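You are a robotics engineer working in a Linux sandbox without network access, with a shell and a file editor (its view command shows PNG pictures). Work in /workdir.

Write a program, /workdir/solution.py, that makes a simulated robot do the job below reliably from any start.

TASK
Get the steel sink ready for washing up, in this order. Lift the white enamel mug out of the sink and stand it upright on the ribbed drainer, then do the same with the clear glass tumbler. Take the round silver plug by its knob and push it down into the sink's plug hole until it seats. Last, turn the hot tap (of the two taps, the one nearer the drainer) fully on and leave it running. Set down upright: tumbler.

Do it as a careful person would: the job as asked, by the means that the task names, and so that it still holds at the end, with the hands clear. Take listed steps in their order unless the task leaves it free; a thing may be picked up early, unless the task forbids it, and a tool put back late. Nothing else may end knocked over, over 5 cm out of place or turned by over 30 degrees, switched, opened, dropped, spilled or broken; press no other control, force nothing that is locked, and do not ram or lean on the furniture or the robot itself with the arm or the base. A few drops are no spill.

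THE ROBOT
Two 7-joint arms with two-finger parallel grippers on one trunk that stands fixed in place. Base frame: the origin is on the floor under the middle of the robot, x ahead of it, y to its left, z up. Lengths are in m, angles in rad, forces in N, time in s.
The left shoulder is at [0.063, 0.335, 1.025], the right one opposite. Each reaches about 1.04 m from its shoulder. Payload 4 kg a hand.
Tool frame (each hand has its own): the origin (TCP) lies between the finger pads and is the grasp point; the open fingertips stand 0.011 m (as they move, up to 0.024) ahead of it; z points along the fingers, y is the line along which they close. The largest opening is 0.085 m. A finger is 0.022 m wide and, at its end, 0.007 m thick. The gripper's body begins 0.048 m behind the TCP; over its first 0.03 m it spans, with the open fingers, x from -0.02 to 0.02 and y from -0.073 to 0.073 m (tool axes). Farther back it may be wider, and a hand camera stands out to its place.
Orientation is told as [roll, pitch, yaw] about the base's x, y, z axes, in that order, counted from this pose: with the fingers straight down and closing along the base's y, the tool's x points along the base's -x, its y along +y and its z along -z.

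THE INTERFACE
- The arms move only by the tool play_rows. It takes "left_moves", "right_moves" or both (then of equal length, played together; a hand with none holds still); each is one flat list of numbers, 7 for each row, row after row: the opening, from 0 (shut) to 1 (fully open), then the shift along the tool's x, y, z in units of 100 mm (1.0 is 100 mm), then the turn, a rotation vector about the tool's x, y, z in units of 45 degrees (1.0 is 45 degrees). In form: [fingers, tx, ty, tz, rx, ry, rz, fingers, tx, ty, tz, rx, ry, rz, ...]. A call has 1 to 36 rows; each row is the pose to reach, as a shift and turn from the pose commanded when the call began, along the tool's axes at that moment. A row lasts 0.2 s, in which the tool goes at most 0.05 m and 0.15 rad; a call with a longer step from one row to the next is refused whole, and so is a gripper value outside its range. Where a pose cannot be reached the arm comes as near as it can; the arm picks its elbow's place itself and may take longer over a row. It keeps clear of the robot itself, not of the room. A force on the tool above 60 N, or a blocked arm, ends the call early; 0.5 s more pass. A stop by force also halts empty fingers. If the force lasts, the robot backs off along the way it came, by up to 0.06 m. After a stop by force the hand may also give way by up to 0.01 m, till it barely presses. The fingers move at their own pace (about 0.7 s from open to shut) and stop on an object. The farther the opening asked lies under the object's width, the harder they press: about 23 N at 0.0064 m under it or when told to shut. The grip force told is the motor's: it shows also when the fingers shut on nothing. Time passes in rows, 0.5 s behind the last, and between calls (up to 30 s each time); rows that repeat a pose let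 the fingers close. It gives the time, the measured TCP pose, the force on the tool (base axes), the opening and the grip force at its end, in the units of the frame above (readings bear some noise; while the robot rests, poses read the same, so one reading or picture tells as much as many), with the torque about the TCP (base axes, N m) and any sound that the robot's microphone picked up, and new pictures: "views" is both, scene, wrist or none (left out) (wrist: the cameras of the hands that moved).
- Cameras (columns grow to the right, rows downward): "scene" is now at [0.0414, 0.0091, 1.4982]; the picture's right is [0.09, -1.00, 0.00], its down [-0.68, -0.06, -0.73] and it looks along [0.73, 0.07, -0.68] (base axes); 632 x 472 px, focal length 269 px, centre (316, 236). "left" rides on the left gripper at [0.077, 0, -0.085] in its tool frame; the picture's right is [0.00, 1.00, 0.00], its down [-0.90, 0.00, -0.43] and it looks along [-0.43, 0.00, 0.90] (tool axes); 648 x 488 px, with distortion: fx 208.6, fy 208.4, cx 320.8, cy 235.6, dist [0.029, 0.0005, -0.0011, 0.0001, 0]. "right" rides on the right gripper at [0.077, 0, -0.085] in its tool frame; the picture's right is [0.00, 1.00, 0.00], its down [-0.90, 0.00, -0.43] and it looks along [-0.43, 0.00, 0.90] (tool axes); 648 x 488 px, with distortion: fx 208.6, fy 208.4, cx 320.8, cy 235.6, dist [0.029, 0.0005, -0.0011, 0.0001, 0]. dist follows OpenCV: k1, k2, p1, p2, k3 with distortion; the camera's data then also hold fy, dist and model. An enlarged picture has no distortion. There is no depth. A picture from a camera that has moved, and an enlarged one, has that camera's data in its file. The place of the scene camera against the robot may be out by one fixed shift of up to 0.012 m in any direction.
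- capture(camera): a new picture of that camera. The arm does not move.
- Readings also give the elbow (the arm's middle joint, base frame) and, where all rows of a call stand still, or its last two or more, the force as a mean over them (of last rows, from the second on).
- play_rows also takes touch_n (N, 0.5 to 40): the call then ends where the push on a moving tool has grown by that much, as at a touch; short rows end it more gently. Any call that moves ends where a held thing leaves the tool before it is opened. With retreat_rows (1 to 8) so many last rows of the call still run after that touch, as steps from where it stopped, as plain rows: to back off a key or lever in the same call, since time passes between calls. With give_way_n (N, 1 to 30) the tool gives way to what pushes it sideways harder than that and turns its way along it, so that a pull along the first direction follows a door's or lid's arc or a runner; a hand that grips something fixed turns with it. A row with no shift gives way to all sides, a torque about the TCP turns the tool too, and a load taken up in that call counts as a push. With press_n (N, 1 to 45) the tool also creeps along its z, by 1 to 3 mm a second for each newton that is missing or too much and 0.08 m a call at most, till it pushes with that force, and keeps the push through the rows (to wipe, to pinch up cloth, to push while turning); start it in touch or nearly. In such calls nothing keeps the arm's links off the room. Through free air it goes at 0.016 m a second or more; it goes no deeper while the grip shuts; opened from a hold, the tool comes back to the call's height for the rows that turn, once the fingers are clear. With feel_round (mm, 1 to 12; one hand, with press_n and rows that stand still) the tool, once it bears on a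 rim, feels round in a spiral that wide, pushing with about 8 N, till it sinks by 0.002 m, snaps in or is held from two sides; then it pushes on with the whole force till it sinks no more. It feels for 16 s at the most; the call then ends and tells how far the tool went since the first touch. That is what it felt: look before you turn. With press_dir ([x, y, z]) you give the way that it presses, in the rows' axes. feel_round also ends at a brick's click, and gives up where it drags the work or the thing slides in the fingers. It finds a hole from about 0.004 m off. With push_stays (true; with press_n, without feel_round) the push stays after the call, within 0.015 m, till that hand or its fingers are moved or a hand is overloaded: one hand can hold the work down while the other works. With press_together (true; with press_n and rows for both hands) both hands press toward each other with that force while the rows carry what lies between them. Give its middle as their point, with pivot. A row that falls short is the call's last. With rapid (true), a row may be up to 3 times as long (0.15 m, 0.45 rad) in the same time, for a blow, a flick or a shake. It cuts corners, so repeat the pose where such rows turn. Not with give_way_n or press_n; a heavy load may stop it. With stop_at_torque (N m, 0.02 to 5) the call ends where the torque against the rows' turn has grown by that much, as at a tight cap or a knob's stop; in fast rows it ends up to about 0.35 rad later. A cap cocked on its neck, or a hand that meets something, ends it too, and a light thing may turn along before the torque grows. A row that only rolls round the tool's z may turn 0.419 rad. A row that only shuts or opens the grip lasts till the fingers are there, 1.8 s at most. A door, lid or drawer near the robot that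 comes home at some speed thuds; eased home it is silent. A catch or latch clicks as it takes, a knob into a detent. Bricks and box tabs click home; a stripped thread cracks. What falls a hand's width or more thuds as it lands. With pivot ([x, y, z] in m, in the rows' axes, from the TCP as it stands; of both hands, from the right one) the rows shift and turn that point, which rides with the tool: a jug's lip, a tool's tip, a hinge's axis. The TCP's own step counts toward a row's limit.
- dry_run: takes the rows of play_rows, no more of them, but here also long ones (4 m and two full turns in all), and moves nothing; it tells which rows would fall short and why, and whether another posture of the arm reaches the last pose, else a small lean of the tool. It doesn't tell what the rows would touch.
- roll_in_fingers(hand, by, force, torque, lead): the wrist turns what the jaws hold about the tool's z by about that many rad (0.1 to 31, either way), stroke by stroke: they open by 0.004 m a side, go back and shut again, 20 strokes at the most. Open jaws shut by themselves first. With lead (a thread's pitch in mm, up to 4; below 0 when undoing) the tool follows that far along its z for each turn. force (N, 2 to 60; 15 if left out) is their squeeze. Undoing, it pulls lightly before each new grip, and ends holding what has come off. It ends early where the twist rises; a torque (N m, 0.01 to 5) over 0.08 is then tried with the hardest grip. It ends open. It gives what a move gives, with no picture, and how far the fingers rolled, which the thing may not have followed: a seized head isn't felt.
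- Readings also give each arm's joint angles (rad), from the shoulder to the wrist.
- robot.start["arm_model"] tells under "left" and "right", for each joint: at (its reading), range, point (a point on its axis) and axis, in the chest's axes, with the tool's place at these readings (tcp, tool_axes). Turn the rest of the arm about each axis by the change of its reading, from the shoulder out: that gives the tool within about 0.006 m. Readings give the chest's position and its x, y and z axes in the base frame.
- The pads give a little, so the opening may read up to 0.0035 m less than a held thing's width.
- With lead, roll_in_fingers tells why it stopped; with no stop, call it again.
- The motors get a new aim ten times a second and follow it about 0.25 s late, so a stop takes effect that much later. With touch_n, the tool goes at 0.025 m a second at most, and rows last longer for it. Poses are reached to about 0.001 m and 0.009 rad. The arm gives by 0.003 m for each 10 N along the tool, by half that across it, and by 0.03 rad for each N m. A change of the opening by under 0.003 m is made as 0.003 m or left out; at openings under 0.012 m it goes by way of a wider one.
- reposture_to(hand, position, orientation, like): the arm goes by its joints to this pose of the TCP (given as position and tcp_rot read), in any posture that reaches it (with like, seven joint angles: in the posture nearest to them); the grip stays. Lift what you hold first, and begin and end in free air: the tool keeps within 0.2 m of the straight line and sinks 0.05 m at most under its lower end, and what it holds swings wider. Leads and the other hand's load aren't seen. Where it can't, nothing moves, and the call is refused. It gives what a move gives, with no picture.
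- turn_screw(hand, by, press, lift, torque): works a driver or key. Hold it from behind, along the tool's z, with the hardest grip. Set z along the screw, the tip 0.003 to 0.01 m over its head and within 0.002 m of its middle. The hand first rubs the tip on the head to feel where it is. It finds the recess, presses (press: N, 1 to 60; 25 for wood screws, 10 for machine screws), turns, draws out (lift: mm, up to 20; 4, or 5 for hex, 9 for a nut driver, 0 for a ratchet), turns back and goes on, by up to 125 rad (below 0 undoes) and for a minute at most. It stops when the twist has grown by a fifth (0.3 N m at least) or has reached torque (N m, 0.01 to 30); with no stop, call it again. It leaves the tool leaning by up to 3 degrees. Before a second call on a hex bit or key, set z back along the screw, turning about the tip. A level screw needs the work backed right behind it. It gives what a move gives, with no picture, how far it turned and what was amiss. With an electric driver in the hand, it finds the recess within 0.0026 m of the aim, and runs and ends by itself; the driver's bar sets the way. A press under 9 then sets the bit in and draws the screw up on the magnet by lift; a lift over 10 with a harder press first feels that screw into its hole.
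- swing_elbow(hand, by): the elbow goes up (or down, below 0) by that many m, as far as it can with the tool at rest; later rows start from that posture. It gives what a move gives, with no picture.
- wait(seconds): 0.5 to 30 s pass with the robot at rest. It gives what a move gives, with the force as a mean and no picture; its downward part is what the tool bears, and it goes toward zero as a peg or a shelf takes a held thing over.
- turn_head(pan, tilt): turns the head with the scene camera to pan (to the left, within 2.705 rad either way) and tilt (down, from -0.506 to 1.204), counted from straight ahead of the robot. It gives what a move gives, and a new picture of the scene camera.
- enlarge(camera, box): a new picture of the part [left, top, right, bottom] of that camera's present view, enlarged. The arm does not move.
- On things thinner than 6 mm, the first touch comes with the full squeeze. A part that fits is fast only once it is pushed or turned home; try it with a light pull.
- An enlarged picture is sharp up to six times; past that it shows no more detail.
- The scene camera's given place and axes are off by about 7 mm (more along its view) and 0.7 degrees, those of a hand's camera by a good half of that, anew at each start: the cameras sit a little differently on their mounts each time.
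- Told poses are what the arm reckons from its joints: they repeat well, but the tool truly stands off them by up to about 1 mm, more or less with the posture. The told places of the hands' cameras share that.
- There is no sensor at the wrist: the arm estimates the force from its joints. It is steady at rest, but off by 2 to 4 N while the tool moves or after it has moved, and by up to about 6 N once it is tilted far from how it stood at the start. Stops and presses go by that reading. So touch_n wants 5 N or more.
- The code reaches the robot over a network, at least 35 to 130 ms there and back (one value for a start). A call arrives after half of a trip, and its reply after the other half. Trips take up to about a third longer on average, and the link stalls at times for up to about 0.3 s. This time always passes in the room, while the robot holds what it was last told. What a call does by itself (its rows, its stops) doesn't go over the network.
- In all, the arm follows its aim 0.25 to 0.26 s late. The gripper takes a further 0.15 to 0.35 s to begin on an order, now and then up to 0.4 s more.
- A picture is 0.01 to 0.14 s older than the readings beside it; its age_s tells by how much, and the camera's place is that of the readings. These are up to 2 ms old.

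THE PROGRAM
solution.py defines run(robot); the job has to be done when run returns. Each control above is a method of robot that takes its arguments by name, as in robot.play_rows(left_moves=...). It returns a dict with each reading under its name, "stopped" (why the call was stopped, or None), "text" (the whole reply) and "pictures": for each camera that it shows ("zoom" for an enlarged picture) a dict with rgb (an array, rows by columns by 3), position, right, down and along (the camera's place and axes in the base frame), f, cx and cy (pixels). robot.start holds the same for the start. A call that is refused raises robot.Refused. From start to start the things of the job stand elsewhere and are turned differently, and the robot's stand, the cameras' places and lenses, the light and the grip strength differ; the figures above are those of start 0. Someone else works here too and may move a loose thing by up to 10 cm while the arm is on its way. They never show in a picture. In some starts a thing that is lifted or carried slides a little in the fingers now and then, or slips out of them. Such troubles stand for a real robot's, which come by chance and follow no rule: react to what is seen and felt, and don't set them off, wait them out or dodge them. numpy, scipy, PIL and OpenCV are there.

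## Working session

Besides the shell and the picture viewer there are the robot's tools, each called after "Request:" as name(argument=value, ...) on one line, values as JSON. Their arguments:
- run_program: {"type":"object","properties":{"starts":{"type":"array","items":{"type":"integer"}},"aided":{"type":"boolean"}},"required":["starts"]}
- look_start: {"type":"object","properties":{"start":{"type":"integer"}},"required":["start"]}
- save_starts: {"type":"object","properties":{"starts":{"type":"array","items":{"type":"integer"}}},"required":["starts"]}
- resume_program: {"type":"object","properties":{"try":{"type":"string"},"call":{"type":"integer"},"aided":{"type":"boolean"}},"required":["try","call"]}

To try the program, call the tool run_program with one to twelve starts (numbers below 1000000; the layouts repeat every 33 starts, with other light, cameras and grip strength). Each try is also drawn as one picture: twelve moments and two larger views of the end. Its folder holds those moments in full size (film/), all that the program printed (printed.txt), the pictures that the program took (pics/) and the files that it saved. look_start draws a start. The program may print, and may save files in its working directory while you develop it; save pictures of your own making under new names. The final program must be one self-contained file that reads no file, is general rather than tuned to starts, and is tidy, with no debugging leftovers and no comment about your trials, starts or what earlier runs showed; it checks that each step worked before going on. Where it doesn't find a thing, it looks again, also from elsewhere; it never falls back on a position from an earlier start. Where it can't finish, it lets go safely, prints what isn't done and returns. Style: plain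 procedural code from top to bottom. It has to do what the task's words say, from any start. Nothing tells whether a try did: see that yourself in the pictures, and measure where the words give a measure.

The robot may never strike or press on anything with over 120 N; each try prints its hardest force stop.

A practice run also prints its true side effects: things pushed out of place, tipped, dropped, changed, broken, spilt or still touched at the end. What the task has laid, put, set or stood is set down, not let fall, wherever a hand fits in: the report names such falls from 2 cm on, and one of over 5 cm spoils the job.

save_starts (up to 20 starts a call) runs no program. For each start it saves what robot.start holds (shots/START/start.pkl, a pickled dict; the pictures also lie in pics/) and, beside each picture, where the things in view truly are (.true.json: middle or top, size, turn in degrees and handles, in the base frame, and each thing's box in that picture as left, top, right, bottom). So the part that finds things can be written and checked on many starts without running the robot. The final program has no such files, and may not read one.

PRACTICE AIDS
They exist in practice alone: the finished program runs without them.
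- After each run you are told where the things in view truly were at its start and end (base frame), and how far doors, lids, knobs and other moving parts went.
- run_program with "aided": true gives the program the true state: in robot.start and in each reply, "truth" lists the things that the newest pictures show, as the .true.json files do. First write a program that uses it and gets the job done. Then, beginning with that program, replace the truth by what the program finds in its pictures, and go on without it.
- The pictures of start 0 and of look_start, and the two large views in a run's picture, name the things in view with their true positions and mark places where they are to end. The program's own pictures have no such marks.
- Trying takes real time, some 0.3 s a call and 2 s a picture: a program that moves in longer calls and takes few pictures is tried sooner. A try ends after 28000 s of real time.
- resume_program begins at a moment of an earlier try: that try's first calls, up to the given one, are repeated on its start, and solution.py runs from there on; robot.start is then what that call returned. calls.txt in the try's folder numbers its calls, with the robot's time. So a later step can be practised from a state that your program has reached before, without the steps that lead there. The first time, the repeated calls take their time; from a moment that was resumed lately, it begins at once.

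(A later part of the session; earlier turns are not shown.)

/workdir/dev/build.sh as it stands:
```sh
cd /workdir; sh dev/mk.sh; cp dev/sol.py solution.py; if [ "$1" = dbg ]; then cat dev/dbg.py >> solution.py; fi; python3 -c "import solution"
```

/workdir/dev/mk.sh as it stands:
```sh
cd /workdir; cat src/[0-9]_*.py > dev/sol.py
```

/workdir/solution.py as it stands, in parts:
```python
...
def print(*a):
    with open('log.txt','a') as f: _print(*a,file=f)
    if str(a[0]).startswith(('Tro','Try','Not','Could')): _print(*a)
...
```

Request:
run_program(starts=[12,14,26,31], aided=true)

```text
start 12: the program ran to its end; ended at 558 s after 293 calls; force stops 0; side effects: none; picture: runs/051_start12/film.png
truly, at the start (base frame, m): enamel mug middle [0.686, 0.534, 0.657], turned -42.0 degrees; catering sink drainer top [0.339, 0.757, 0.895], turned -45.0 degrees; tumbler middle [0.595, 0.382, 0.663], turned -94.0 degrees; plug middle [0.267, 0.542, 0.908], turned -98.0 degrees; catering sink plug hole top [0.748, 0.355, 0.617], turned -45.0 degrees; hot tap head middle [0.868, 0.603, 1.073], turned to 0.0 degrees (shut 0.0, open 85.0)
truly, at the end (base frame, m): enamel mug middle [0.516, 0.743, 0.935], turned -38.0 degrees; catering sink drainer top [0.339, 0.757, 0.895], turned -45.0 degrees; tumbler middle [0.362, 0.898, 0.941], turned -157.0 degrees; plug middle [0.267, 0.542, 0.908], turned -98.0 degrees; catering sink plug hole top [0.748, 0.355, 0.617], turned -45.0 degrees; hot tap head middle [0.868, 0.603, 1.073], turned to 0.0 degrees (shut 0.0, open 85.0)
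truly, parts that move: hot tap head turns from 0 (shut) to 85 (open) degrees: 0 at the start, 0 to 0 on the way, 0 at the end; cold tap head turns from 0 (shut) to 85 (open) degrees: 0 at the start, 0 to 0 on the way, 0 at the end
Try: tip mug 0.53 [ 0.7   0.19  0.68  1.75 -0.5   0.  ]
Trouble: the mug has slid far down in the fingers.
Try: tip mug 0.2 [ 0.77  0.21  0.68  1.92 -0.5   0.  ]
Try: turn over mug
Try: tip tumbler 0.16 [0.86 0.34 0.67 0.   1.25 0.  ]
Try: turn over tumbler

start 14: the program ran to its end; ended at 597 s after 326 calls; force stops 0; side effects: none; picture: runs/051_start14/film.png
truly, at the start (base frame, m): enamel mug middle [0.6, -0.251, 0.657], turned -106.0 degrees; catering sink drainer top [0.725, 0.296, 0.895], turned -90.0 degrees; tumbler middle [0.88, -0.48, 0.663], turned -65.0 degrees; plug middle [0.556, 0.066, 0.908], turned 15.0 degrees; catering sink plug hole top [0.73, -0.277, 0.617], turned -90.0 degrees; hot tap head middle [0.99, -0.187, 1.073], turned to 0.0 degrees (shut 0.0, open 85.0)
truly, at the end (base frame, m): enamel mug middle [0.546, 0.291, 0.935], turned 133.0 degrees; catering sink drainer top [0.725, 0.296, 0.895], turned -90.0 degrees; tumbler middle [0.719, 0.162, 0.941], turned -20.0 degrees; plug middle [0.556, 0.066, 0.908], turned 15.0 degrees; catering sink plug hole top [0.73, -0.277, 0.617], turned -90.0 degrees; hot tap head middle [0.99, -0.187, 1.073], turned to 0.0 degrees (shut 0.0, open 85.0)
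truly, parts that move: hot tap head turns from 0 (shut) to 85 (open) degrees: 0 at the start, 0 to 0 on the way, 0 at the end; cold tap head turns from 0 (shut) to 85 (open) degrees: 0 at the start, 0 to 0 on the way, 0 at the end
Try: tip mug 0.2 [ 0.61 -0.2   0.68 -1.75 -0.5   0.  ]
Try: turn over mug
Try: tip tumbler 0.18 [ 0.66 -0.21  0.68 -1.92 -0.5   0.  ]
Trouble: the tumbler is no longer where it was.
Try: tip tumbler 0.07 [ 0.6  -0.28  0.68 -0.87 -0.5   0.  ]
Try: turn over tumbler

start 26: the program ran to its end; ended at 652 s after 338 calls; force stops 0; side effects: none; picture: runs/051_start26/film.png
truly, at the start (base frame, m): enamel mug middle [0.597, -0.048, 0.657], turned 116.0 degrees; catering sink drainer top [0.725, 0.445, 0.895], turned -90.0 degrees; tumbler middle [0.82, -0.355, 0.663], turned -114.0 degrees; plug middle [0.739, 0.226, 0.908], turned -65.0 degrees; catering sink plug hole top [0.73, -0.128, 0.617], turned -90.0 degrees; hot tap head middle [0.99, -0.038, 1.073], turned to 0.0 degrees (shut 0.0, open 85.0)
truly, at the end (base frame, m): enamel mug middle [0.777, 0.443, 0.935], turned 147.0 degrees; catering sink drainer top [0.725, 0.445, 0.895], turned -90.0 degrees; tumbler middle [0.595, 0.352, 0.941], turned -36.0 degrees; plug middle [0.739, 0.226, 0.908], turned -65.0 degrees; catering sink plug hole top [0.73, -0.128, 0.617], turned -90.0 degrees; hot tap head middle [0.99, -0.038, 1.073], turned to 0.0 degrees (shut 0.0, open 85.0)
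truly, parts that move: hot tap head turns from 0 (shut) to 85 (open) degrees: 0 at the start, 0 to 0 on the way, 0 at the end; cold tap head turns from 0 (shut) to 85 (open) degrees: 0 at the start, 0 to 0 on the way, 0 at the end
Try: tip mug 0.15 [ 0.61 -0.12  0.68 -0.52 -0.5   0.  ]
Try: turn over mug
Try: tip tumbler 0.15 [ 0.73 -0.19  0.68  2.44 -0.5   0.  ]
Trouble: the tumbler is no longer where it was.
Try: tip tumbler 0.15 [ 0.73 -0.19  0.68  2.44 -0.5   0.  ]
Try: turn over tumbler

start 31: the program ran to its end; ended at 382 s after 279 calls; force stops 0; side effects: dirty mug tipped; picture: runs/051_start31/film.png
truly, at the start (base frame, m): enamel mug middle [0.611, -0.462, 0.657], turned 42.0 degrees; tumbler middle [0.298, -0.555, 0.663], turned 96.0 degrees; plug middle [0.875, -0.054, 0.908], turned -80.0 degrees; catering sink plug hole top [0.568, -0.535, 0.617], turned -135.0 degrees; hot tap head middle [0.815, -0.656, 1.073], turned to 0.0 degrees (shut 0.0, open 85.0)
truly, at the end (base frame, m): enamel mug middle [0.559, -0.546, 0.652], turned 136.0 degrees; catering sink drainer top [0.969, -0.127, 0.895], turned -135.0 degrees; tumbler middle [0.298, -0.555, 0.663], turned 96.0 degrees; plug middle [0.875, -0.054, 0.908], turned -80.0 degrees; catering sink plug hole top [0.568, -0.535, 0.617], turned -135.0 degrees; hot tap head middle [0.815, -0.656, 1.073], turned to 0.0 degrees (shut 0.0, open 85.0)
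truly, parts that move: hot tap head turns from 0 (shut) to 85 (open) degrees: 0 at the start, 0 to 0 on the way, 0 at the end; cold tap head turns from 0 (shut) to 85 (open) degrees: 0 at the start, 0 to 0 on the way, 0 at the end
Try: tip mug 0.09 [ 0.53 -0.54  0.67  0.52 -0.8   0.  ]
Trouble: stopped in row 3 (right hand): the arm was blocked (hand on something outside); the commanded pose is now the measured one.
Trouble: the mug is not to be seen standing anywhere.
Trouble: the mug is not to be seen standing anywhere.
Trouble: the mug is not to be seen standing anywhere.
Trouble: the mug is not to be seen standing anywhere.
Trouble: the mug is not to be seen standing anywhere.
Trouble: the mug is not to be seen standing anywhere.
Trouble: the mug is not to be seen standing anywhere.
Trouble: the mug is not to be seen standing anywhere.
Trouble: the mug is not to be seen standing anywhere.
Not done: stand the mug on the drainer; stand the tumbler on the drainer; seat the plug; see that mug and tumbler still stand on the drainer; turn the hot tap fully on
```

```bash
cd /workdir; n=$(grep -n "Try: tip" runs/051_start31/log.txt | head -1 | cut -d: -f1); sed -n "$n,\$p" runs/051_start31/log.txt | grep -v use_hand | head -36 | cut -c1-200
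```

```text
Try: tip mug 0.09 [ 0.53 -0.54  0.67  0.52 -0.8   0.  ]
  69 locate pic#44 mug [ 0.5997 -0.472   0.617 ] 0.02 -> (0.7875, [ 0.5995 -0.4708  0.617 ]) ERR [0.4 2.  0. ] tilt 0 yaw 42.0
  71 feel_toward [ 0.5924 -0.4304  0.733   0.1745  0.45    0.    ] 7 0.005 -> False at [ 0.5925 -0.4304  0.7326  0.1726  0.452  -0.002 ] F [ 0.6 -1.5  1.8] w 0.044 el 1.3002 q [ 0.3 -0.1  0.2]
  71 locate pic#46 mug [ 0.5995 -0.4708  0.617 ] 0.02 -> (0.7979, [ 0.5998 -0.4706  0.617 ]) ERR [0.7 2.2 0. ] tilt 0 yaw 42.0
  75 feel_toward [ 0.5927 -0.4302  0.6675  0.1745  0.45    0.    ] 7 0.005 -> False at [ 0.5923 -0.4303  0.6673  0.1816  0.452  -0.002 ] F [ 1.9 -1.8  2.2] w 0.044 el 1.248 q [ 0.3 -0.2  0.2]
  76 set_fingers 0 -> None at [ 0.5933 -0.4312  0.6689  0.1866  0.448  -0.01  ] F [ 1.4 -2.2  3.3] w 0.0105 el 1.25 q [ 0.3 -0.2  0.2]
    carry 49 78 [0.5925, -0.4301, 0.7078] 0.0105 43.5
    carry 51 80 [0.593, -0.4318, 0.769] 0.0093 43.8
    carry 52 82 [0.5876, -0.4412, 0.7683] 0.0093 43.7
    carry 53 83 [0.5809, -0.4506, 0.7688] 0.0093 44.2
    carry 54 84 [0.574, -0.4623, 0.77] 0.0093 44.1
    carry 55 86 [0.5582, -0.4872, 0.7711] 0.0093 43.8
    carry 56 88 [0.5431, -0.5123, 0.7711] 0.0093 44.1
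    carry 57 90 [0.5263, -0.537, 0.774] 0.0093 43.8
    carry 58 97 [0.5278, -0.5366, 0.6769] 0.0084 43.8
  97 feel_toward [ 0.527  -0.5365  0.6579  0.5236 -0.8     0.    ] 6 0.003 -> True at [ 0.5278 -0.5366  0.6769  0.5246 -0.796  -0.004 ] F [0.2 2.3 0.9] w 0.0084 el 1.0841 q [0.6 1.6 0.5]
    carry 59 99 [0.5269, -0.5364, 0.677] 0.0304 0.1
  99 set_fingers 0.03 -> None at [ 0.5269 -0.5364  0.677   0.5246 -0.796  -0.004 ] F [0.6 1.7 0.9] w 0.0304 el 1.0852 q [0.6 1.6 0.5]
  ! call 60 ['the right wrist leant on something, up to 28 N']
  102 feel_toward [ 0.5738 -0.5089  0.685   0.5246 -0.796  -0.004 ] 15 0.005 -> False at [ 0.5717 -0.5118  0.6851  0.5196 -0.799  -0.003 ] F [-0.1  1.5 -1. ] w 0.0304 el 1.028 q [0.5 1.8 0.6]
  ! call 61 ['the right wrist leant on something, up to 24 N', 'stopped in row 3 (right hand): the arm was blocked (hand on something outside); the commanded pose is now the measured one']
Trouble: stopped in row 3 (right hand): the arm was blocked (hand on something outside); the commanded pose is now the measured one.
  104 set_fingers 0.044 -> None at [ 0.5706 -0.5113  0.6937  0.5306 -0.803   0.005 ] F [ 0.4  2.9 -0.2] w 0.0443 el 1.0369 q [0.5 1.8 0.6]
  107 feel_toward [ 0.5706 -0.5113  0.7537  0.5306 -0.803   0.005 ] 20 0.005 -> False at [ 0.5709 -0.5111  0.7536  0.5306 -0.803   0.005 ] F [ 0.7  2.6 -0.7] w 0.0443 el 1.0857 q [0.5 1.9 0.6]
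  119 set_fingers 0.085 -> None at [ 0.5523 -0.4156  1.0647 -0.7906  0.15   -0.002 ] F [ 0.7 -0.4  0.2] w 0.0853 el 1.417 q [ 0.1  1.3 -0.7]
  123 locate pic#75 mug [ 0.5618 -0.553   0.617 ] 0.03 -> (0.5743, [ 0.5647 -0.5501  0.617 ]) ERR [-5.8  7.1  5. ] tilt 88 yaw 136.0
  123 inspect mug [ 0.5618 -0.553   0.617 ] -> False None
  128 locate pic#79 mug [ 0.5594 -0.5506  0.617 ] 0.03 -> (0.5865, [ 0.564  -0.5489  0.617 ]) ERR [-6.5  8.3  5. ] tilt 88 yaw 136.0
  128 inspect mug [ 0.5594 -0.5506  0.617 ] -> False None
Trouble: the mug is not to be seen standing anywhere.
  141 set_fingers 0.085 -> None at [ 0.7662 -0.0455  1.1259 -0.2726  0.743   0.003 ] F [ 1.6 -0.9  0.8] w 0.0853 el 1.3249 q [ 0.5  1.2 -0.9]
  151 locate pic#98 mug [ 0.5618 -0.553   0.617 ] 0.03 -> (0.5884, [ 0.5657 -0.5501  0.617 ]) ERR [-4.8  7.1  5. ] tilt 88 yaw 136.0
  151 inspect mug [ 0.5618 -0.553   0.617 ] -> False None
  156 locate pic#102 mug [ 0.5594 -0.5506  0.617 ] 0.03 -> (0.5978, [ 0.564  -0.5489  0.617 ]) ERR [-6.5  8.3  5. ] tilt 88 yaw 136.0
  156 inspect mug [ 0.5594 -0.5506  0.617 ] -> False None
Trouble: the mug is not to be seen standing anywhere.
```

```bash
cd /workdir; sh dev/build.sh; cp -r src dev/src_052; awk 'length>120' solution.py | wc -l; python3 - <<'E'
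import ast,re
s=open('solution.py').read(); t=ast.parse(s)
names=[]
for n in t.body:
    if isinstance(n,ast.FunctionDef): names.append(n.name)
    elif isinstance(n,ast.Assign): names+= [x.id for tg in n.targets for x in ast.walk(tg) if isinstance(x,ast.Name)]
    elif isinstance(n,(ast.Import,ast.ImportFrom)): names+=[a.asname or a.name for a in n.names]
used={x.id for x in ast.walk(t) if isinstance(x,ast.Name) and isinstance(x.ctx,ast.Load)}
print('unused globals',[n for n in names if n not in used])
for f in t.body:
    if isinstance(f,ast.FunctionDef):
        st={x.id for x in ast.walk(f) if isinstance(x,ast.Name) and isinstance(x.ctx,ast.Store)}|{a.arg for a in f.args.args}
        ld={x.id for x in ast.walk(f) if isinstance(x,ast.Name) and isinstance(x.ctx,ast.Load)}
        if st-ld-{'_'}: print(f.name,st-ld)
print([l for l in s.split('\n') if re.search(r'trial|earlier|debug|truth|pickle|open\(|TODO',l)])
E
md5sum solution.py; wc -l solution.py
```

```text
0
unused globals ['run']
[]
ea098c8af2442e6e01a8465a998f1294  solution.py
1353 solution.py
```

Request:
run_program(starts=[411,412,413,414,415,416,417,418,419,420,421,422])

```text
start 411: the program ran to its end; ended at 355 s after 174 calls; force stops 0; side effects: none; picture: runs/052_start411/film.png
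truly, at the start (base frame, m): enamel mug middle [0.826, -0.203, 0.657], turned 134.0 degrees; catering sink drainer top [0.725, 0.345, 0.895], turned -90.0 degrees; tumbler middle [0.643, -0.231, 0.663], turned 75.0 degrees; plug middle [0.6, 0.187, 0.908], turned 99.0 degrees; catering sink plug hole top [0.73, -0.228, 0.617], turned -90.0 degrees; hot tap head middle [0.99, -0.138, 1.073], turned to 0.0 degrees (shut 0.0, open 85.0)
truly, at the end (base frame, m): enamel mug middle [0.551, 0.339, 0.935], turned 160.0 degrees; catering sink drainer top [0.725, 0.345, 0.895], turned -90.0 degrees; tumbler middle [0.765, 0.308, 0.941], turned 111.0 degrees; plug middle [0.729, -0.228, 0.63], turned 79.0 degrees; catering sink plug hole top [0.73, -0.228, 0.617], turned -90.0 degrees; hot tap head middle [0.99, -0.138, 1.073], turned to 85.0 degrees (shut 0.0, open 85.0)
truly, parts that move: hot tap head turns from 0 (shut) to 85 (open) degrees: 0 at the start, 0 to 85 on the way, 85 at the end; cold tap head turns from 0 (shut) to 85 (open) degrees: 0 at the start, 0 to 0 on the way, 0 at the end
Done: find the sink
Done: stand the mug on the drainer
Done: stand the tumbler on the drainer
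Done: seat the plug
Done: see that mug and tumbler still stand on the drainer
Done: turn the hot tap fully on

start 412: the program ran to its end; ended at 365 s after 180 calls; force stops 0; side effects: none; picture: runs/052_start412/film.png
truly, at the start (base frame, m): enamel mug middle [0.656, -0.046, 0.657], turned 174.0 degrees; catering sink drainer top [0.725, 0.345, 0.895], turned -90.0 degrees; tumbler middle [0.575, -0.406, 0.663], turned -96.0 degrees; plug middle [0.497, 0.378, 0.908], turned -98.0 degrees; catering sink plug hole top [0.73, -0.228, 0.617], turned -90.0 degrees; hot tap head middle [0.99, -0.138, 1.073], turned to 0.0 degrees (shut 0.0, open 85.0)
truly, at the end (base frame, m): enamel mug middle [0.704, 0.26, 0.935], turned 175.0 degrees; catering sink drainer top [0.725, 0.345, 0.895], turned -90.0 degrees; tumbler middle [0.558, 0.182, 0.941], turned 13.0 degrees; plug middle [0.729, -0.227, 0.63], turned -159.0 degrees; catering sink plug hole top [0.73, -0.228, 0.617], turned -90.0 degrees; hot tap head middle [0.99, -0.138, 1.073], turned to 85.0 degrees (shut 0.0, open 85.0)
truly, parts that move: hot tap head turns from 0 (shut) to 85 (open) degrees: 0 at the start, 0 to 85 on the way, 85 at the end; cold tap head turns from 0 (shut) to 85 (open) degrees: 0 at the start, 0 to 0 on the way, 0 at the end
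Done: find the sink
Done: stand the mug on the drainer
Done: stand the tumbler on the drainer
Done: seat the plug
Done: see that mug and tumbler still stand on the drainer
Done: turn the hot tap fully on

start 413: the program ran to its end; ended at 432 s after 218 calls; force stops 0; side effects: none; picture: runs/052_start413/film.png
truly, at the start (base frame, m): enamel mug middle [0.638, -0.034, 0.657], turned -83.0 degrees; catering sink drainer top [0.725, 0.345, 0.895], turned -90.0 degrees; tumbler middle [0.779, -0.226, 0.663], turned 100.0 degrees; plug middle [0.67, 0.198, 0.908], turned -142.0 degrees; catering sink plug hole top [0.73, -0.228, 0.617], turned -90.0 degrees; hot tap head middle [0.99, -0.138, 1.073], turned to 0.0 degrees (shut 0.0, open 85.0)
truly, at the end (base frame, m): enamel mug middle [0.62, 0.369, 0.935], turned -26.0 degrees; catering sink drainer top [0.725, 0.345, 0.895], turned -90.0 degrees; tumbler middle [0.684, 0.498, 0.941], turned 130.0 degrees; plug middle [0.729, -0.227, 0.63], turned -179.0 degrees; catering sink plug hole top [0.73, -0.228, 0.617], turned -90.0 degrees; hot tap head middle [0.99, -0.138, 1.073], turned to 85.0 degrees (shut 0.0, open 85.0)
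truly, parts that move: hot tap head turns from 0 (shut) to 85 (open) degrees: 0 at the start, 0 to 85 on the way, 85 at the end; cold tap head turns from 0 (shut) to 85 (open) degrees: 0 at the start, 0 to 0 on the way, 0 at the end
Done: find the sink
Done: stand the mug on the drainer
Done: stand the tumbler on the drainer
Done: seat the plug
Done: see that mug and tumbler still stand on the drainer
Done: turn the hot tap fully on

start 414: the program ran to its end; ended at 402 s after 204 calls; force stops 0; side effects: none; picture: runs/052_start414/film.png
truly, at the start (base frame, m): enamel mug middle [0.559, -0.326, 0.657], turned -98.0 degrees; catering sink drainer top [0.725, 0.345, 0.895], turned -90.0 degrees; tumbler middle [0.665, -0.283, 0.663], turned 84.0 degrees; plug middle [0.663, 0.184, 0.908], turned -113.0 degrees; catering sink plug hole top [0.73, -0.228, 0.617], turned -90.0 degrees; hot tap head middle [0.99, -0.138, 1.073], turned to 0.0 degrees (shut 0.0, open 85.0)
truly, at the end (base frame, m): enamel mug middle [0.761, 0.374, 0.935], turned -59.0 degrees; catering sink drainer top [0.725, 0.345, 0.895], turned -90.0 degrees; tumbler middle [0.589, 0.508, 0.941], turned 165.0 degrees; plug middle [0.729, -0.228, 0.63], turned -172.0 degrees; catering sink plug hole top [0.73, -0.228, 0.617], turned -90.0 degrees; hot tap head middle [0.99, -0.138, 1.073], turned to 85.0 degrees (shut 0.0, open 85.0)
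truly, parts that move: hot tap head turns from 0 (shut) to 85 (open) degrees: 0 at the start, 0 to 85 on the way, 85 at the end; cold tap head turns from 0 (shut) to 85 (open) degrees: 0 at the start, 0 to 0 on the way, 0 at the end
Done: find the sink
Done: stand the mug on the drainer
Done: stand the tumbler on the drainer
Trouble: stopped in row 10 (right hand): the held thing left the tool; the commanded pose is now the measured one.
Done: seat the plug
Done: see that mug and tumbler still stand on the drainer
Done: turn the hot tap fully on

start 415: the program ran to its end; ended at 407 s after 204 calls; force stops 0; side effects: none; picture: runs/052_start415/film.png
truly, at the start (base frame, m): enamel mug middle [0.783, -0.253, 0.657], turned 158.0 degrees; catering sink drainer top [0.725, 0.395, 0.895], turned -90.0 degrees; tumbler middle [0.556, -0.061, 0.663], turned -76.0 degrees; plug middle [0.643, 0.263, 0.908], turned 170.0 degrees; catering sink plug hole top [0.73, -0.178, 0.617], turned -90.0 degrees; hot tap head middle [0.99, -0.088, 1.073], turned to 0.0 degrees (shut 0.0, open 85.0)
truly, at the end (base frame, m): enamel mug middle [0.67, 0.502, 0.935], turned -136.0 degrees; catering sink drainer top [0.725, 0.395, 0.895], turned -90.0 degrees; tumbler middle [0.563, 0.392, 0.941], turned -37.0 degrees; plug middle [0.728, -0.178, 0.63], turned 150.0 degrees; catering sink plug hole top [0.73, -0.178, 0.617], turned -90.0 degrees; hot tap head middle [0.99, -0.088, 1.073], turned to 85.0 degrees (shut 0.0, open 85.0)
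truly, parts that move: hot tap head turns from 0 (shut) to 85 (open) degrees: 0 at the start, 0 to 85 on the way, 85 at the end; glasswasher start button slides from 0 (shut) to 2 (open) mm: -0 at the start, -0 to -0 on the way, -0 at the end; cold tap head turns from 0 (shut) to 85 (open) degrees: 0 at the start, 0 to 0 on the way, 0 at the end
Done: find the sink
Done: stand the mug on the drainer
Done: stand the tumbler on the drainer
Done: seat the plug
Done: see that mug and tumbler still stand on the drainer
Done: turn the hot tap fully on

start 416: the program ran to its end; ended at 393 s after 200 calls; force stops 0; side effects: none; picture: runs/052_start416/film.png
truly, at the start (base frame, m): enamel mug middle [0.802, -0.233, 0.657], turned -125.0 degrees; catering sink drainer top [0.725, 0.295, 0.895], turned -90.0 degrees; tumbler middle [0.542, -0.193, 0.663], turned 90.0 degrees; plug middle [0.596, 0.272, 0.908], turned -174.0 degrees; catering sink plug hole top [0.73, -0.278, 0.617], turned -90.0 degrees; hot tap head middle [0.99, -0.188, 1.073], turned to 0.0 degrees (shut 0.0, open 85.0)
truly, at the end (base frame, m): enamel mug middle [0.722, 0.129, 0.935], turned -83.0 degrees; catering sink drainer top [0.725, 0.295, 0.895], turned -90.0 degrees; tumbler middle [0.644, 0.455, 0.941], turned 110.0 degrees; plug middle [0.729, -0.277, 0.63], turned 140.0 degrees; catering sink plug hole top [0.73, -0.278, 0.617], turned -90.0 degrees; hot tap head middle [0.99, -0.188, 1.073], turned to 85.0 degrees (shut 0.0, open 85.0); glasswasher start button middle [0.482, 0.83, 1.061], slid to -0.0 (shut 0.0, open 0.002)
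truly, parts that move: hot tap head turns from 0 (shut) to 85 (open) degrees: 0 at the start, 0 to 85 on the way, 85 at the end; glasswasher start button slides from 0 (shut) to 2 (open) mm: -0 at the start, -0 to -0 on the way, -0 at the end; cold tap head turns from 0 (shut) to 85 (open) degrees: 0 at the start, 0 to 0 on the way, 0 at the end
Done: find the sink
Done: stand the mug on the drainer
Done: stand the tumbler on the drainer
Done: seat the plug
Done: see that mug and tumbler still stand on the drainer
Done: turn the hot tap fully on

start 417: the program ran to its end; ended at 419 s after 213 calls; force stops 0; side effects: none; picture: runs/052_start417/film.png
truly, at the start (base frame, m): enamel mug middle [0.726, -0.146, 0.657], turned 144.0 degrees; catering sink drainer top [0.725, 0.345, 0.895], turned -90.0 degrees; tumbler middle [0.85, -0.34, 0.663], turned 163.0 degrees; plug middle [0.547, 0.317, 0.908], turned 135.0 degrees; catering sink plug hole top [0.73, -0.228, 0.617], turned -90.0 degrees; hot tap head middle [0.99, -0.138, 1.073], turned to 0.0 degrees (shut 0.0, open 85.0)
truly, at the end (base frame, m): enamel mug middle [0.787, 0.311, 0.935], turned 159.0 degrees; catering sink drainer top [0.725, 0.345, 0.895], turned -90.0 degrees; tumbler middle [0.679, 0.189, 0.941], turned -179.0 degrees; plug middle [0.728, -0.229, 0.631], turned 126.0 degrees; catering sink plug hole top [0.73, -0.228, 0.617], turned -90.0 degrees; hot tap head middle [0.99, -0.138, 1.073], turned to 85.0 degrees (shut 0.0, open 85.0); glasswasher start button middle [0.482, 0.88, 1.061], slid to -0.0 (shut 0.0, open 0.002)
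truly, parts that move: hot tap head turns from 0 (shut) to 85 (open) degrees: 0 at the start, 0 to 85 on the way, 85 at the end; glasswasher start button slides from 0 (shut) to 2 (open) mm: -0 at the start, -0 to -0 on the way, -0 at the end; cold tap head turns from 0 (shut) to 85 (open) degrees: 0 at the start, 0 to 0 on the way, 0 at the end
Done: find the sink
Done: stand the mug on the drainer
Done: stand the tumbler on the drainer
Trouble: the plug is no longer where it was.
Done: seat the plug
Done: see that mug and tumbler still stand on the drainer
Done: turn the hot tap fully on

start 418: the program ran to its end; ended at 402 s after 212 calls; force stops 0; side effects: none; picture: runs/052_start418/film.png
truly, at the start (base frame, m): enamel mug middle [0.662, -0.135, 0.657], turned 111.0 degrees; catering sink drainer top [0.725, 0.395, 0.895], turned -90.0 degrees; tumbler middle [0.829, -0.203, 0.663], turned 170.0 degrees; plug middle [0.772, 0.207, 0.908], turned 174.0 degrees; catering sink plug hole top [0.73, -0.178, 0.617], turned -90.0 degrees; hot tap head middle [0.99, -0.088, 1.073], turned to 0.0 degrees (shut 0.0, open 85.0)
truly, at the end (base frame, m): enamel mug middle [0.728, 0.405, 0.935], turned 115.0 degrees; catering sink drainer top [0.725, 0.395, 0.895], turned -90.0 degrees; tumbler middle [0.556, 0.245, 0.941], turned -136.0 degrees; plug middle [0.729, -0.178, 0.63], turned 179.0 degrees; catering sink plug hole top [0.73, -0.178, 0.617], turned -90.0 degrees; hot tap head middle [0.99, -0.088, 1.073], turned to 85.0 degrees (shut 0.0, open 85.0)
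truly, parts that move: hot tap head turns from 0 (shut) to 85 (open) degrees: 0 at the start, 0 to 85 on the way, 85 at the end; cold tap head turns from 0 (shut) to 85 (open) degrees: 0 at the start, 0 to 0 on the way, 0 at the end
Done: find the sink
Trouble: the mug slipped out of the fingers.
Done: stand the mug on the drainer
Done: stand the tumbler on the drainer
Trouble: stopped in row 7 (left hand): the held thing left the tool; the commanded pose is now the measured one.
Done: seat the plug
Done: see that mug and tumbler still stand on the drainer
Done: turn the hot tap fully on

start 419: the program ran to its end; ended at 545 s after 276 calls; force stops 0; side effects: none; picture: runs/052_start419/film.png
truly, at the start (base frame, m): enamel mug middle [0.828, -0.107, 0.657], turned 53.0 degrees; catering sink drainer top [0.725, 0.395, 0.895], turned -90.0 degrees; tumbler middle [0.696, -0.3, 0.663], turned 62.0 degrees; plug middle [0.647, 0.16, 0.908], turned -99.0 degrees; catering sink plug hole top [0.73, -0.178, 0.617], turned -90.0 degrees; hot tap head middle [0.99, -0.088, 1.073], turned to 0.0 degrees (shut 0.0, open 85.0)
truly, at the end (base frame, m): enamel mug middle [0.848, 0.395, 0.935], turned 84.0 degrees; catering sink drainer top [0.725, 0.395, 0.895], turned -90.0 degrees; tumbler middle [0.645, 0.381, 0.941], turned 112.0 degrees; plug middle [0.729, -0.177, 0.63], turned -105.0 degrees; catering sink plug hole top [0.73, -0.178, 0.617], turned -90.0 degrees; hot tap head middle [0.99, -0.088, 1.073], turned to 85.0 degrees (shut 0.0, open 85.0)
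truly, parts that move: hot tap head turns from 0 (shut) to 85 (open) degrees: 0 at the start, 0 to 85 on the way, 85 at the end; cold tap head turns from 0 (shut) to 85 (open) degrees: 0 at the start, 0 to 0 on the way, 0 at the end
Done: find the sink
Done: stand the mug on the drainer
Trouble: stopped in row 6 (right hand): the held thing left the tool; the commanded pose is now the measured one.
Done: stand the tumbler on the drainer
Done: seat the plug
Done: see that mug and tumbler still stand on the drainer
Done: turn the hot tap fully on

start 420: the program ran to its end; ended at 396 s after 209 calls; force stops 0; side effects: none; picture: runs/052_start420/film.png
truly, at the start (base frame, m): enamel mug middle [0.829, -0.168, 0.657], turned -89.0 degrees; catering sink drainer top [0.725, 0.345, 0.895], turned -90.0 degrees; tumbler middle [0.511, -0.42, 0.663], turned 166.0 degrees; plug middle [0.759, 0.301, 0.908], turned 145.0 degrees; catering sink plug hole top [0.73, -0.228, 0.617], turned -90.0 degrees; hot tap head middle [0.99, -0.138, 1.073], turned to 0.0 degrees (shut 0.0, open 85.0)
truly, at the end (base frame, m): enamel mug middle [0.563, 0.311, 0.935], turned -24.0 degrees; catering sink drainer top [0.725, 0.345, 0.895], turned -90.0 degrees; tumbler middle [0.633, 0.187, 0.941], turned -49.0 degrees; plug middle [0.728, -0.228, 0.631], turned 164.0 degrees; catering sink plug hole top [0.73, -0.228, 0.617], turned -90.0 degrees; hot tap head middle [0.99, -0.138, 1.073], turned to 85.0 degrees (shut 0.0, open 85.0)
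truly, parts that move: hot tap head turns from 0 (shut) to 85 (open) degrees: 0 at the start, 0 to 85 on the way, 85 at the end; cold tap head turns from 0 (shut) to 85 (open) degrees: 0 at the start, 0 to 0 on the way, 0 at the end
Done: find the sink
Done: stand the mug on the drainer
Done: stand the tumbler on the drainer
Trouble: stopped in row 5 (left hand): the held thing left the tool; the commanded pose is now the measured one.
Done: seat the plug
Done: see that mug and tumbler still stand on the drainer
Done: turn the hot tap fully on

start 421: the program ran to its end; ended at 424 s after 219 calls; force stops 0; side effects: none; picture: runs/052_start421/film.png
truly, at the start (base frame, m): enamel mug middle [0.737, -0.263, 0.657], turned 51.0 degrees; catering sink drainer top [0.725, 0.395, 0.895], turned -90.0 degrees; tumbler middle [0.568, -0.27, 0.663], turned -32.0 degrees; plug middle [0.736, 0.331, 0.908], turned 51.0 degrees; catering sink plug hole top [0.73, -0.178, 0.617], turned -90.0 degrees; hot tap head middle [0.99, -0.088, 1.073], turned to 0.0 degrees (shut 0.0, open 85.0)
truly, at the end (base frame, m): enamel mug middle [0.566, 0.242, 0.935], turned 90.0 degrees; catering sink drainer top [0.725, 0.395, 0.895], turned -90.0 degrees; tumbler middle [0.64, 0.518, 0.941], turned 39.0 degrees; plug middle [0.73, -0.177, 0.63], turned 79.0 degrees; catering sink plug hole top [0.73, -0.178, 0.617], turned -90.0 degrees; hot tap head middle [0.99, -0.088, 1.073], turned to 85.0 degrees (shut 0.0, open 85.0)
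truly, parts that move: hot tap head turns from 0 (shut) to 85 (open) degrees: 0 at the start, 0 to 85 on the way, 85 at the end; cold tap head turns from 0 (shut) to 85 (open) degrees: 0 at the start, 0 to 0 on the way, 0 at the end
Done: find the sink
Done: stand the mug on the drainer
Done: stand the tumbler on the drainer
Trouble: the plug is no longer where it was.
Trouble: stopped in row 5 (right hand): the held thing left the tool; the commanded pose is now the measured one.
Done: seat the plug
Done: see that mug and tumbler still stand on the drainer
Done: turn the hot tap fully on

start 422: the program ran to its end; ended at 359 s after 179 calls; force stops 0; side effects: none; picture: runs/052_start422/film.png
truly, at the start (base frame, m): enamel mug middle [0.597, -0.048, 0.657], turned 116.0 degrees; catering sink drainer top [0.725, 0.445, 0.895], turned -90.0 degrees; tumbler middle [0.82, -0.355, 0.663], turned -114.0 degrees; plug middle [0.739, 0.226, 0.908], turned -65.0 degrees; catering sink plug hole top [0.73, -0.128, 0.617], turned -90.0 degrees; hot tap head middle [0.99, -0.038, 1.073], turned to 0.0 degrees (shut 0.0, open 85.0)
truly, at the end (base frame, m): enamel mug middle [0.632, 0.444, 0.935], turned 155.0 degrees; tumbler middle [0.557, 0.287, 0.941], turned -28.0 degrees; plug middle [0.73, -0.131, 0.63], turned -95.0 degrees; catering sink plug hole top [0.73, -0.128, 0.617], turned -90.0 degrees; hot tap head middle [0.99, -0.038, 1.073], turned to 85.0 degrees (shut 0.0, open 85.0)
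truly, parts that move: hot tap head turns from 0 (shut) to 85 (open) degrees: 0 at the start, 0 to 85 on the way, 85 at the end; cold tap head turns from 0 (shut) to 85 (open) degrees: 0 at the start, 0 to 0 on the way, 0 at the end
Done: find the sink
Done: stand the mug on the drainer
Done: stand the tumbler on the drainer
Done: seat the plug
Done: see that mug and tumbler still stand on the drainer
Done: turn the hot tap fully on
```

View /workdir/runs/052_start419/film.png

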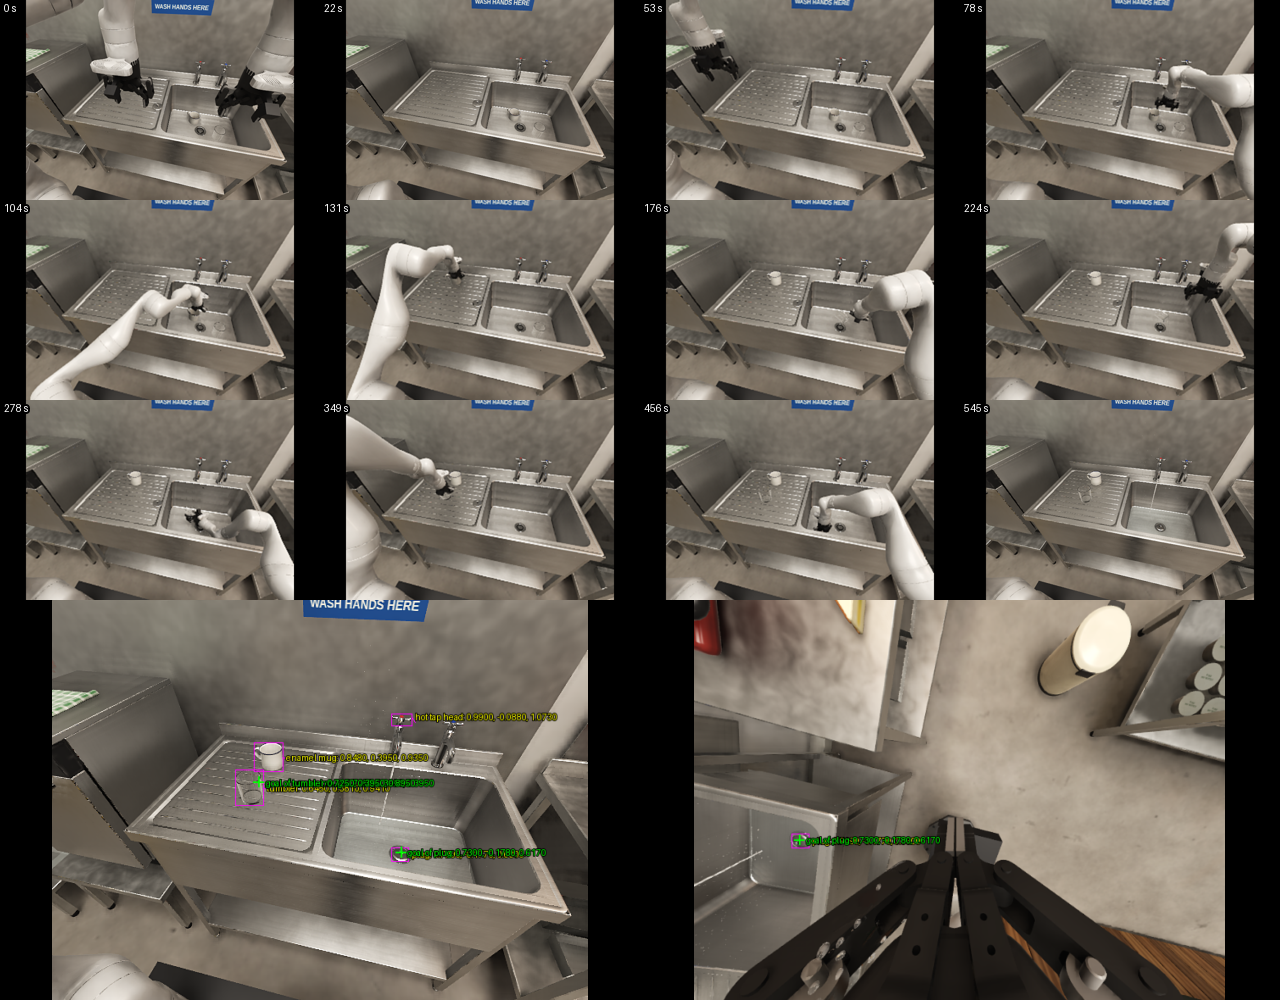

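```bash
cd /workdir; md5sum solution.py
```

```text
ea098c8af2442e6e01a8465a998f1294  solution.py
```

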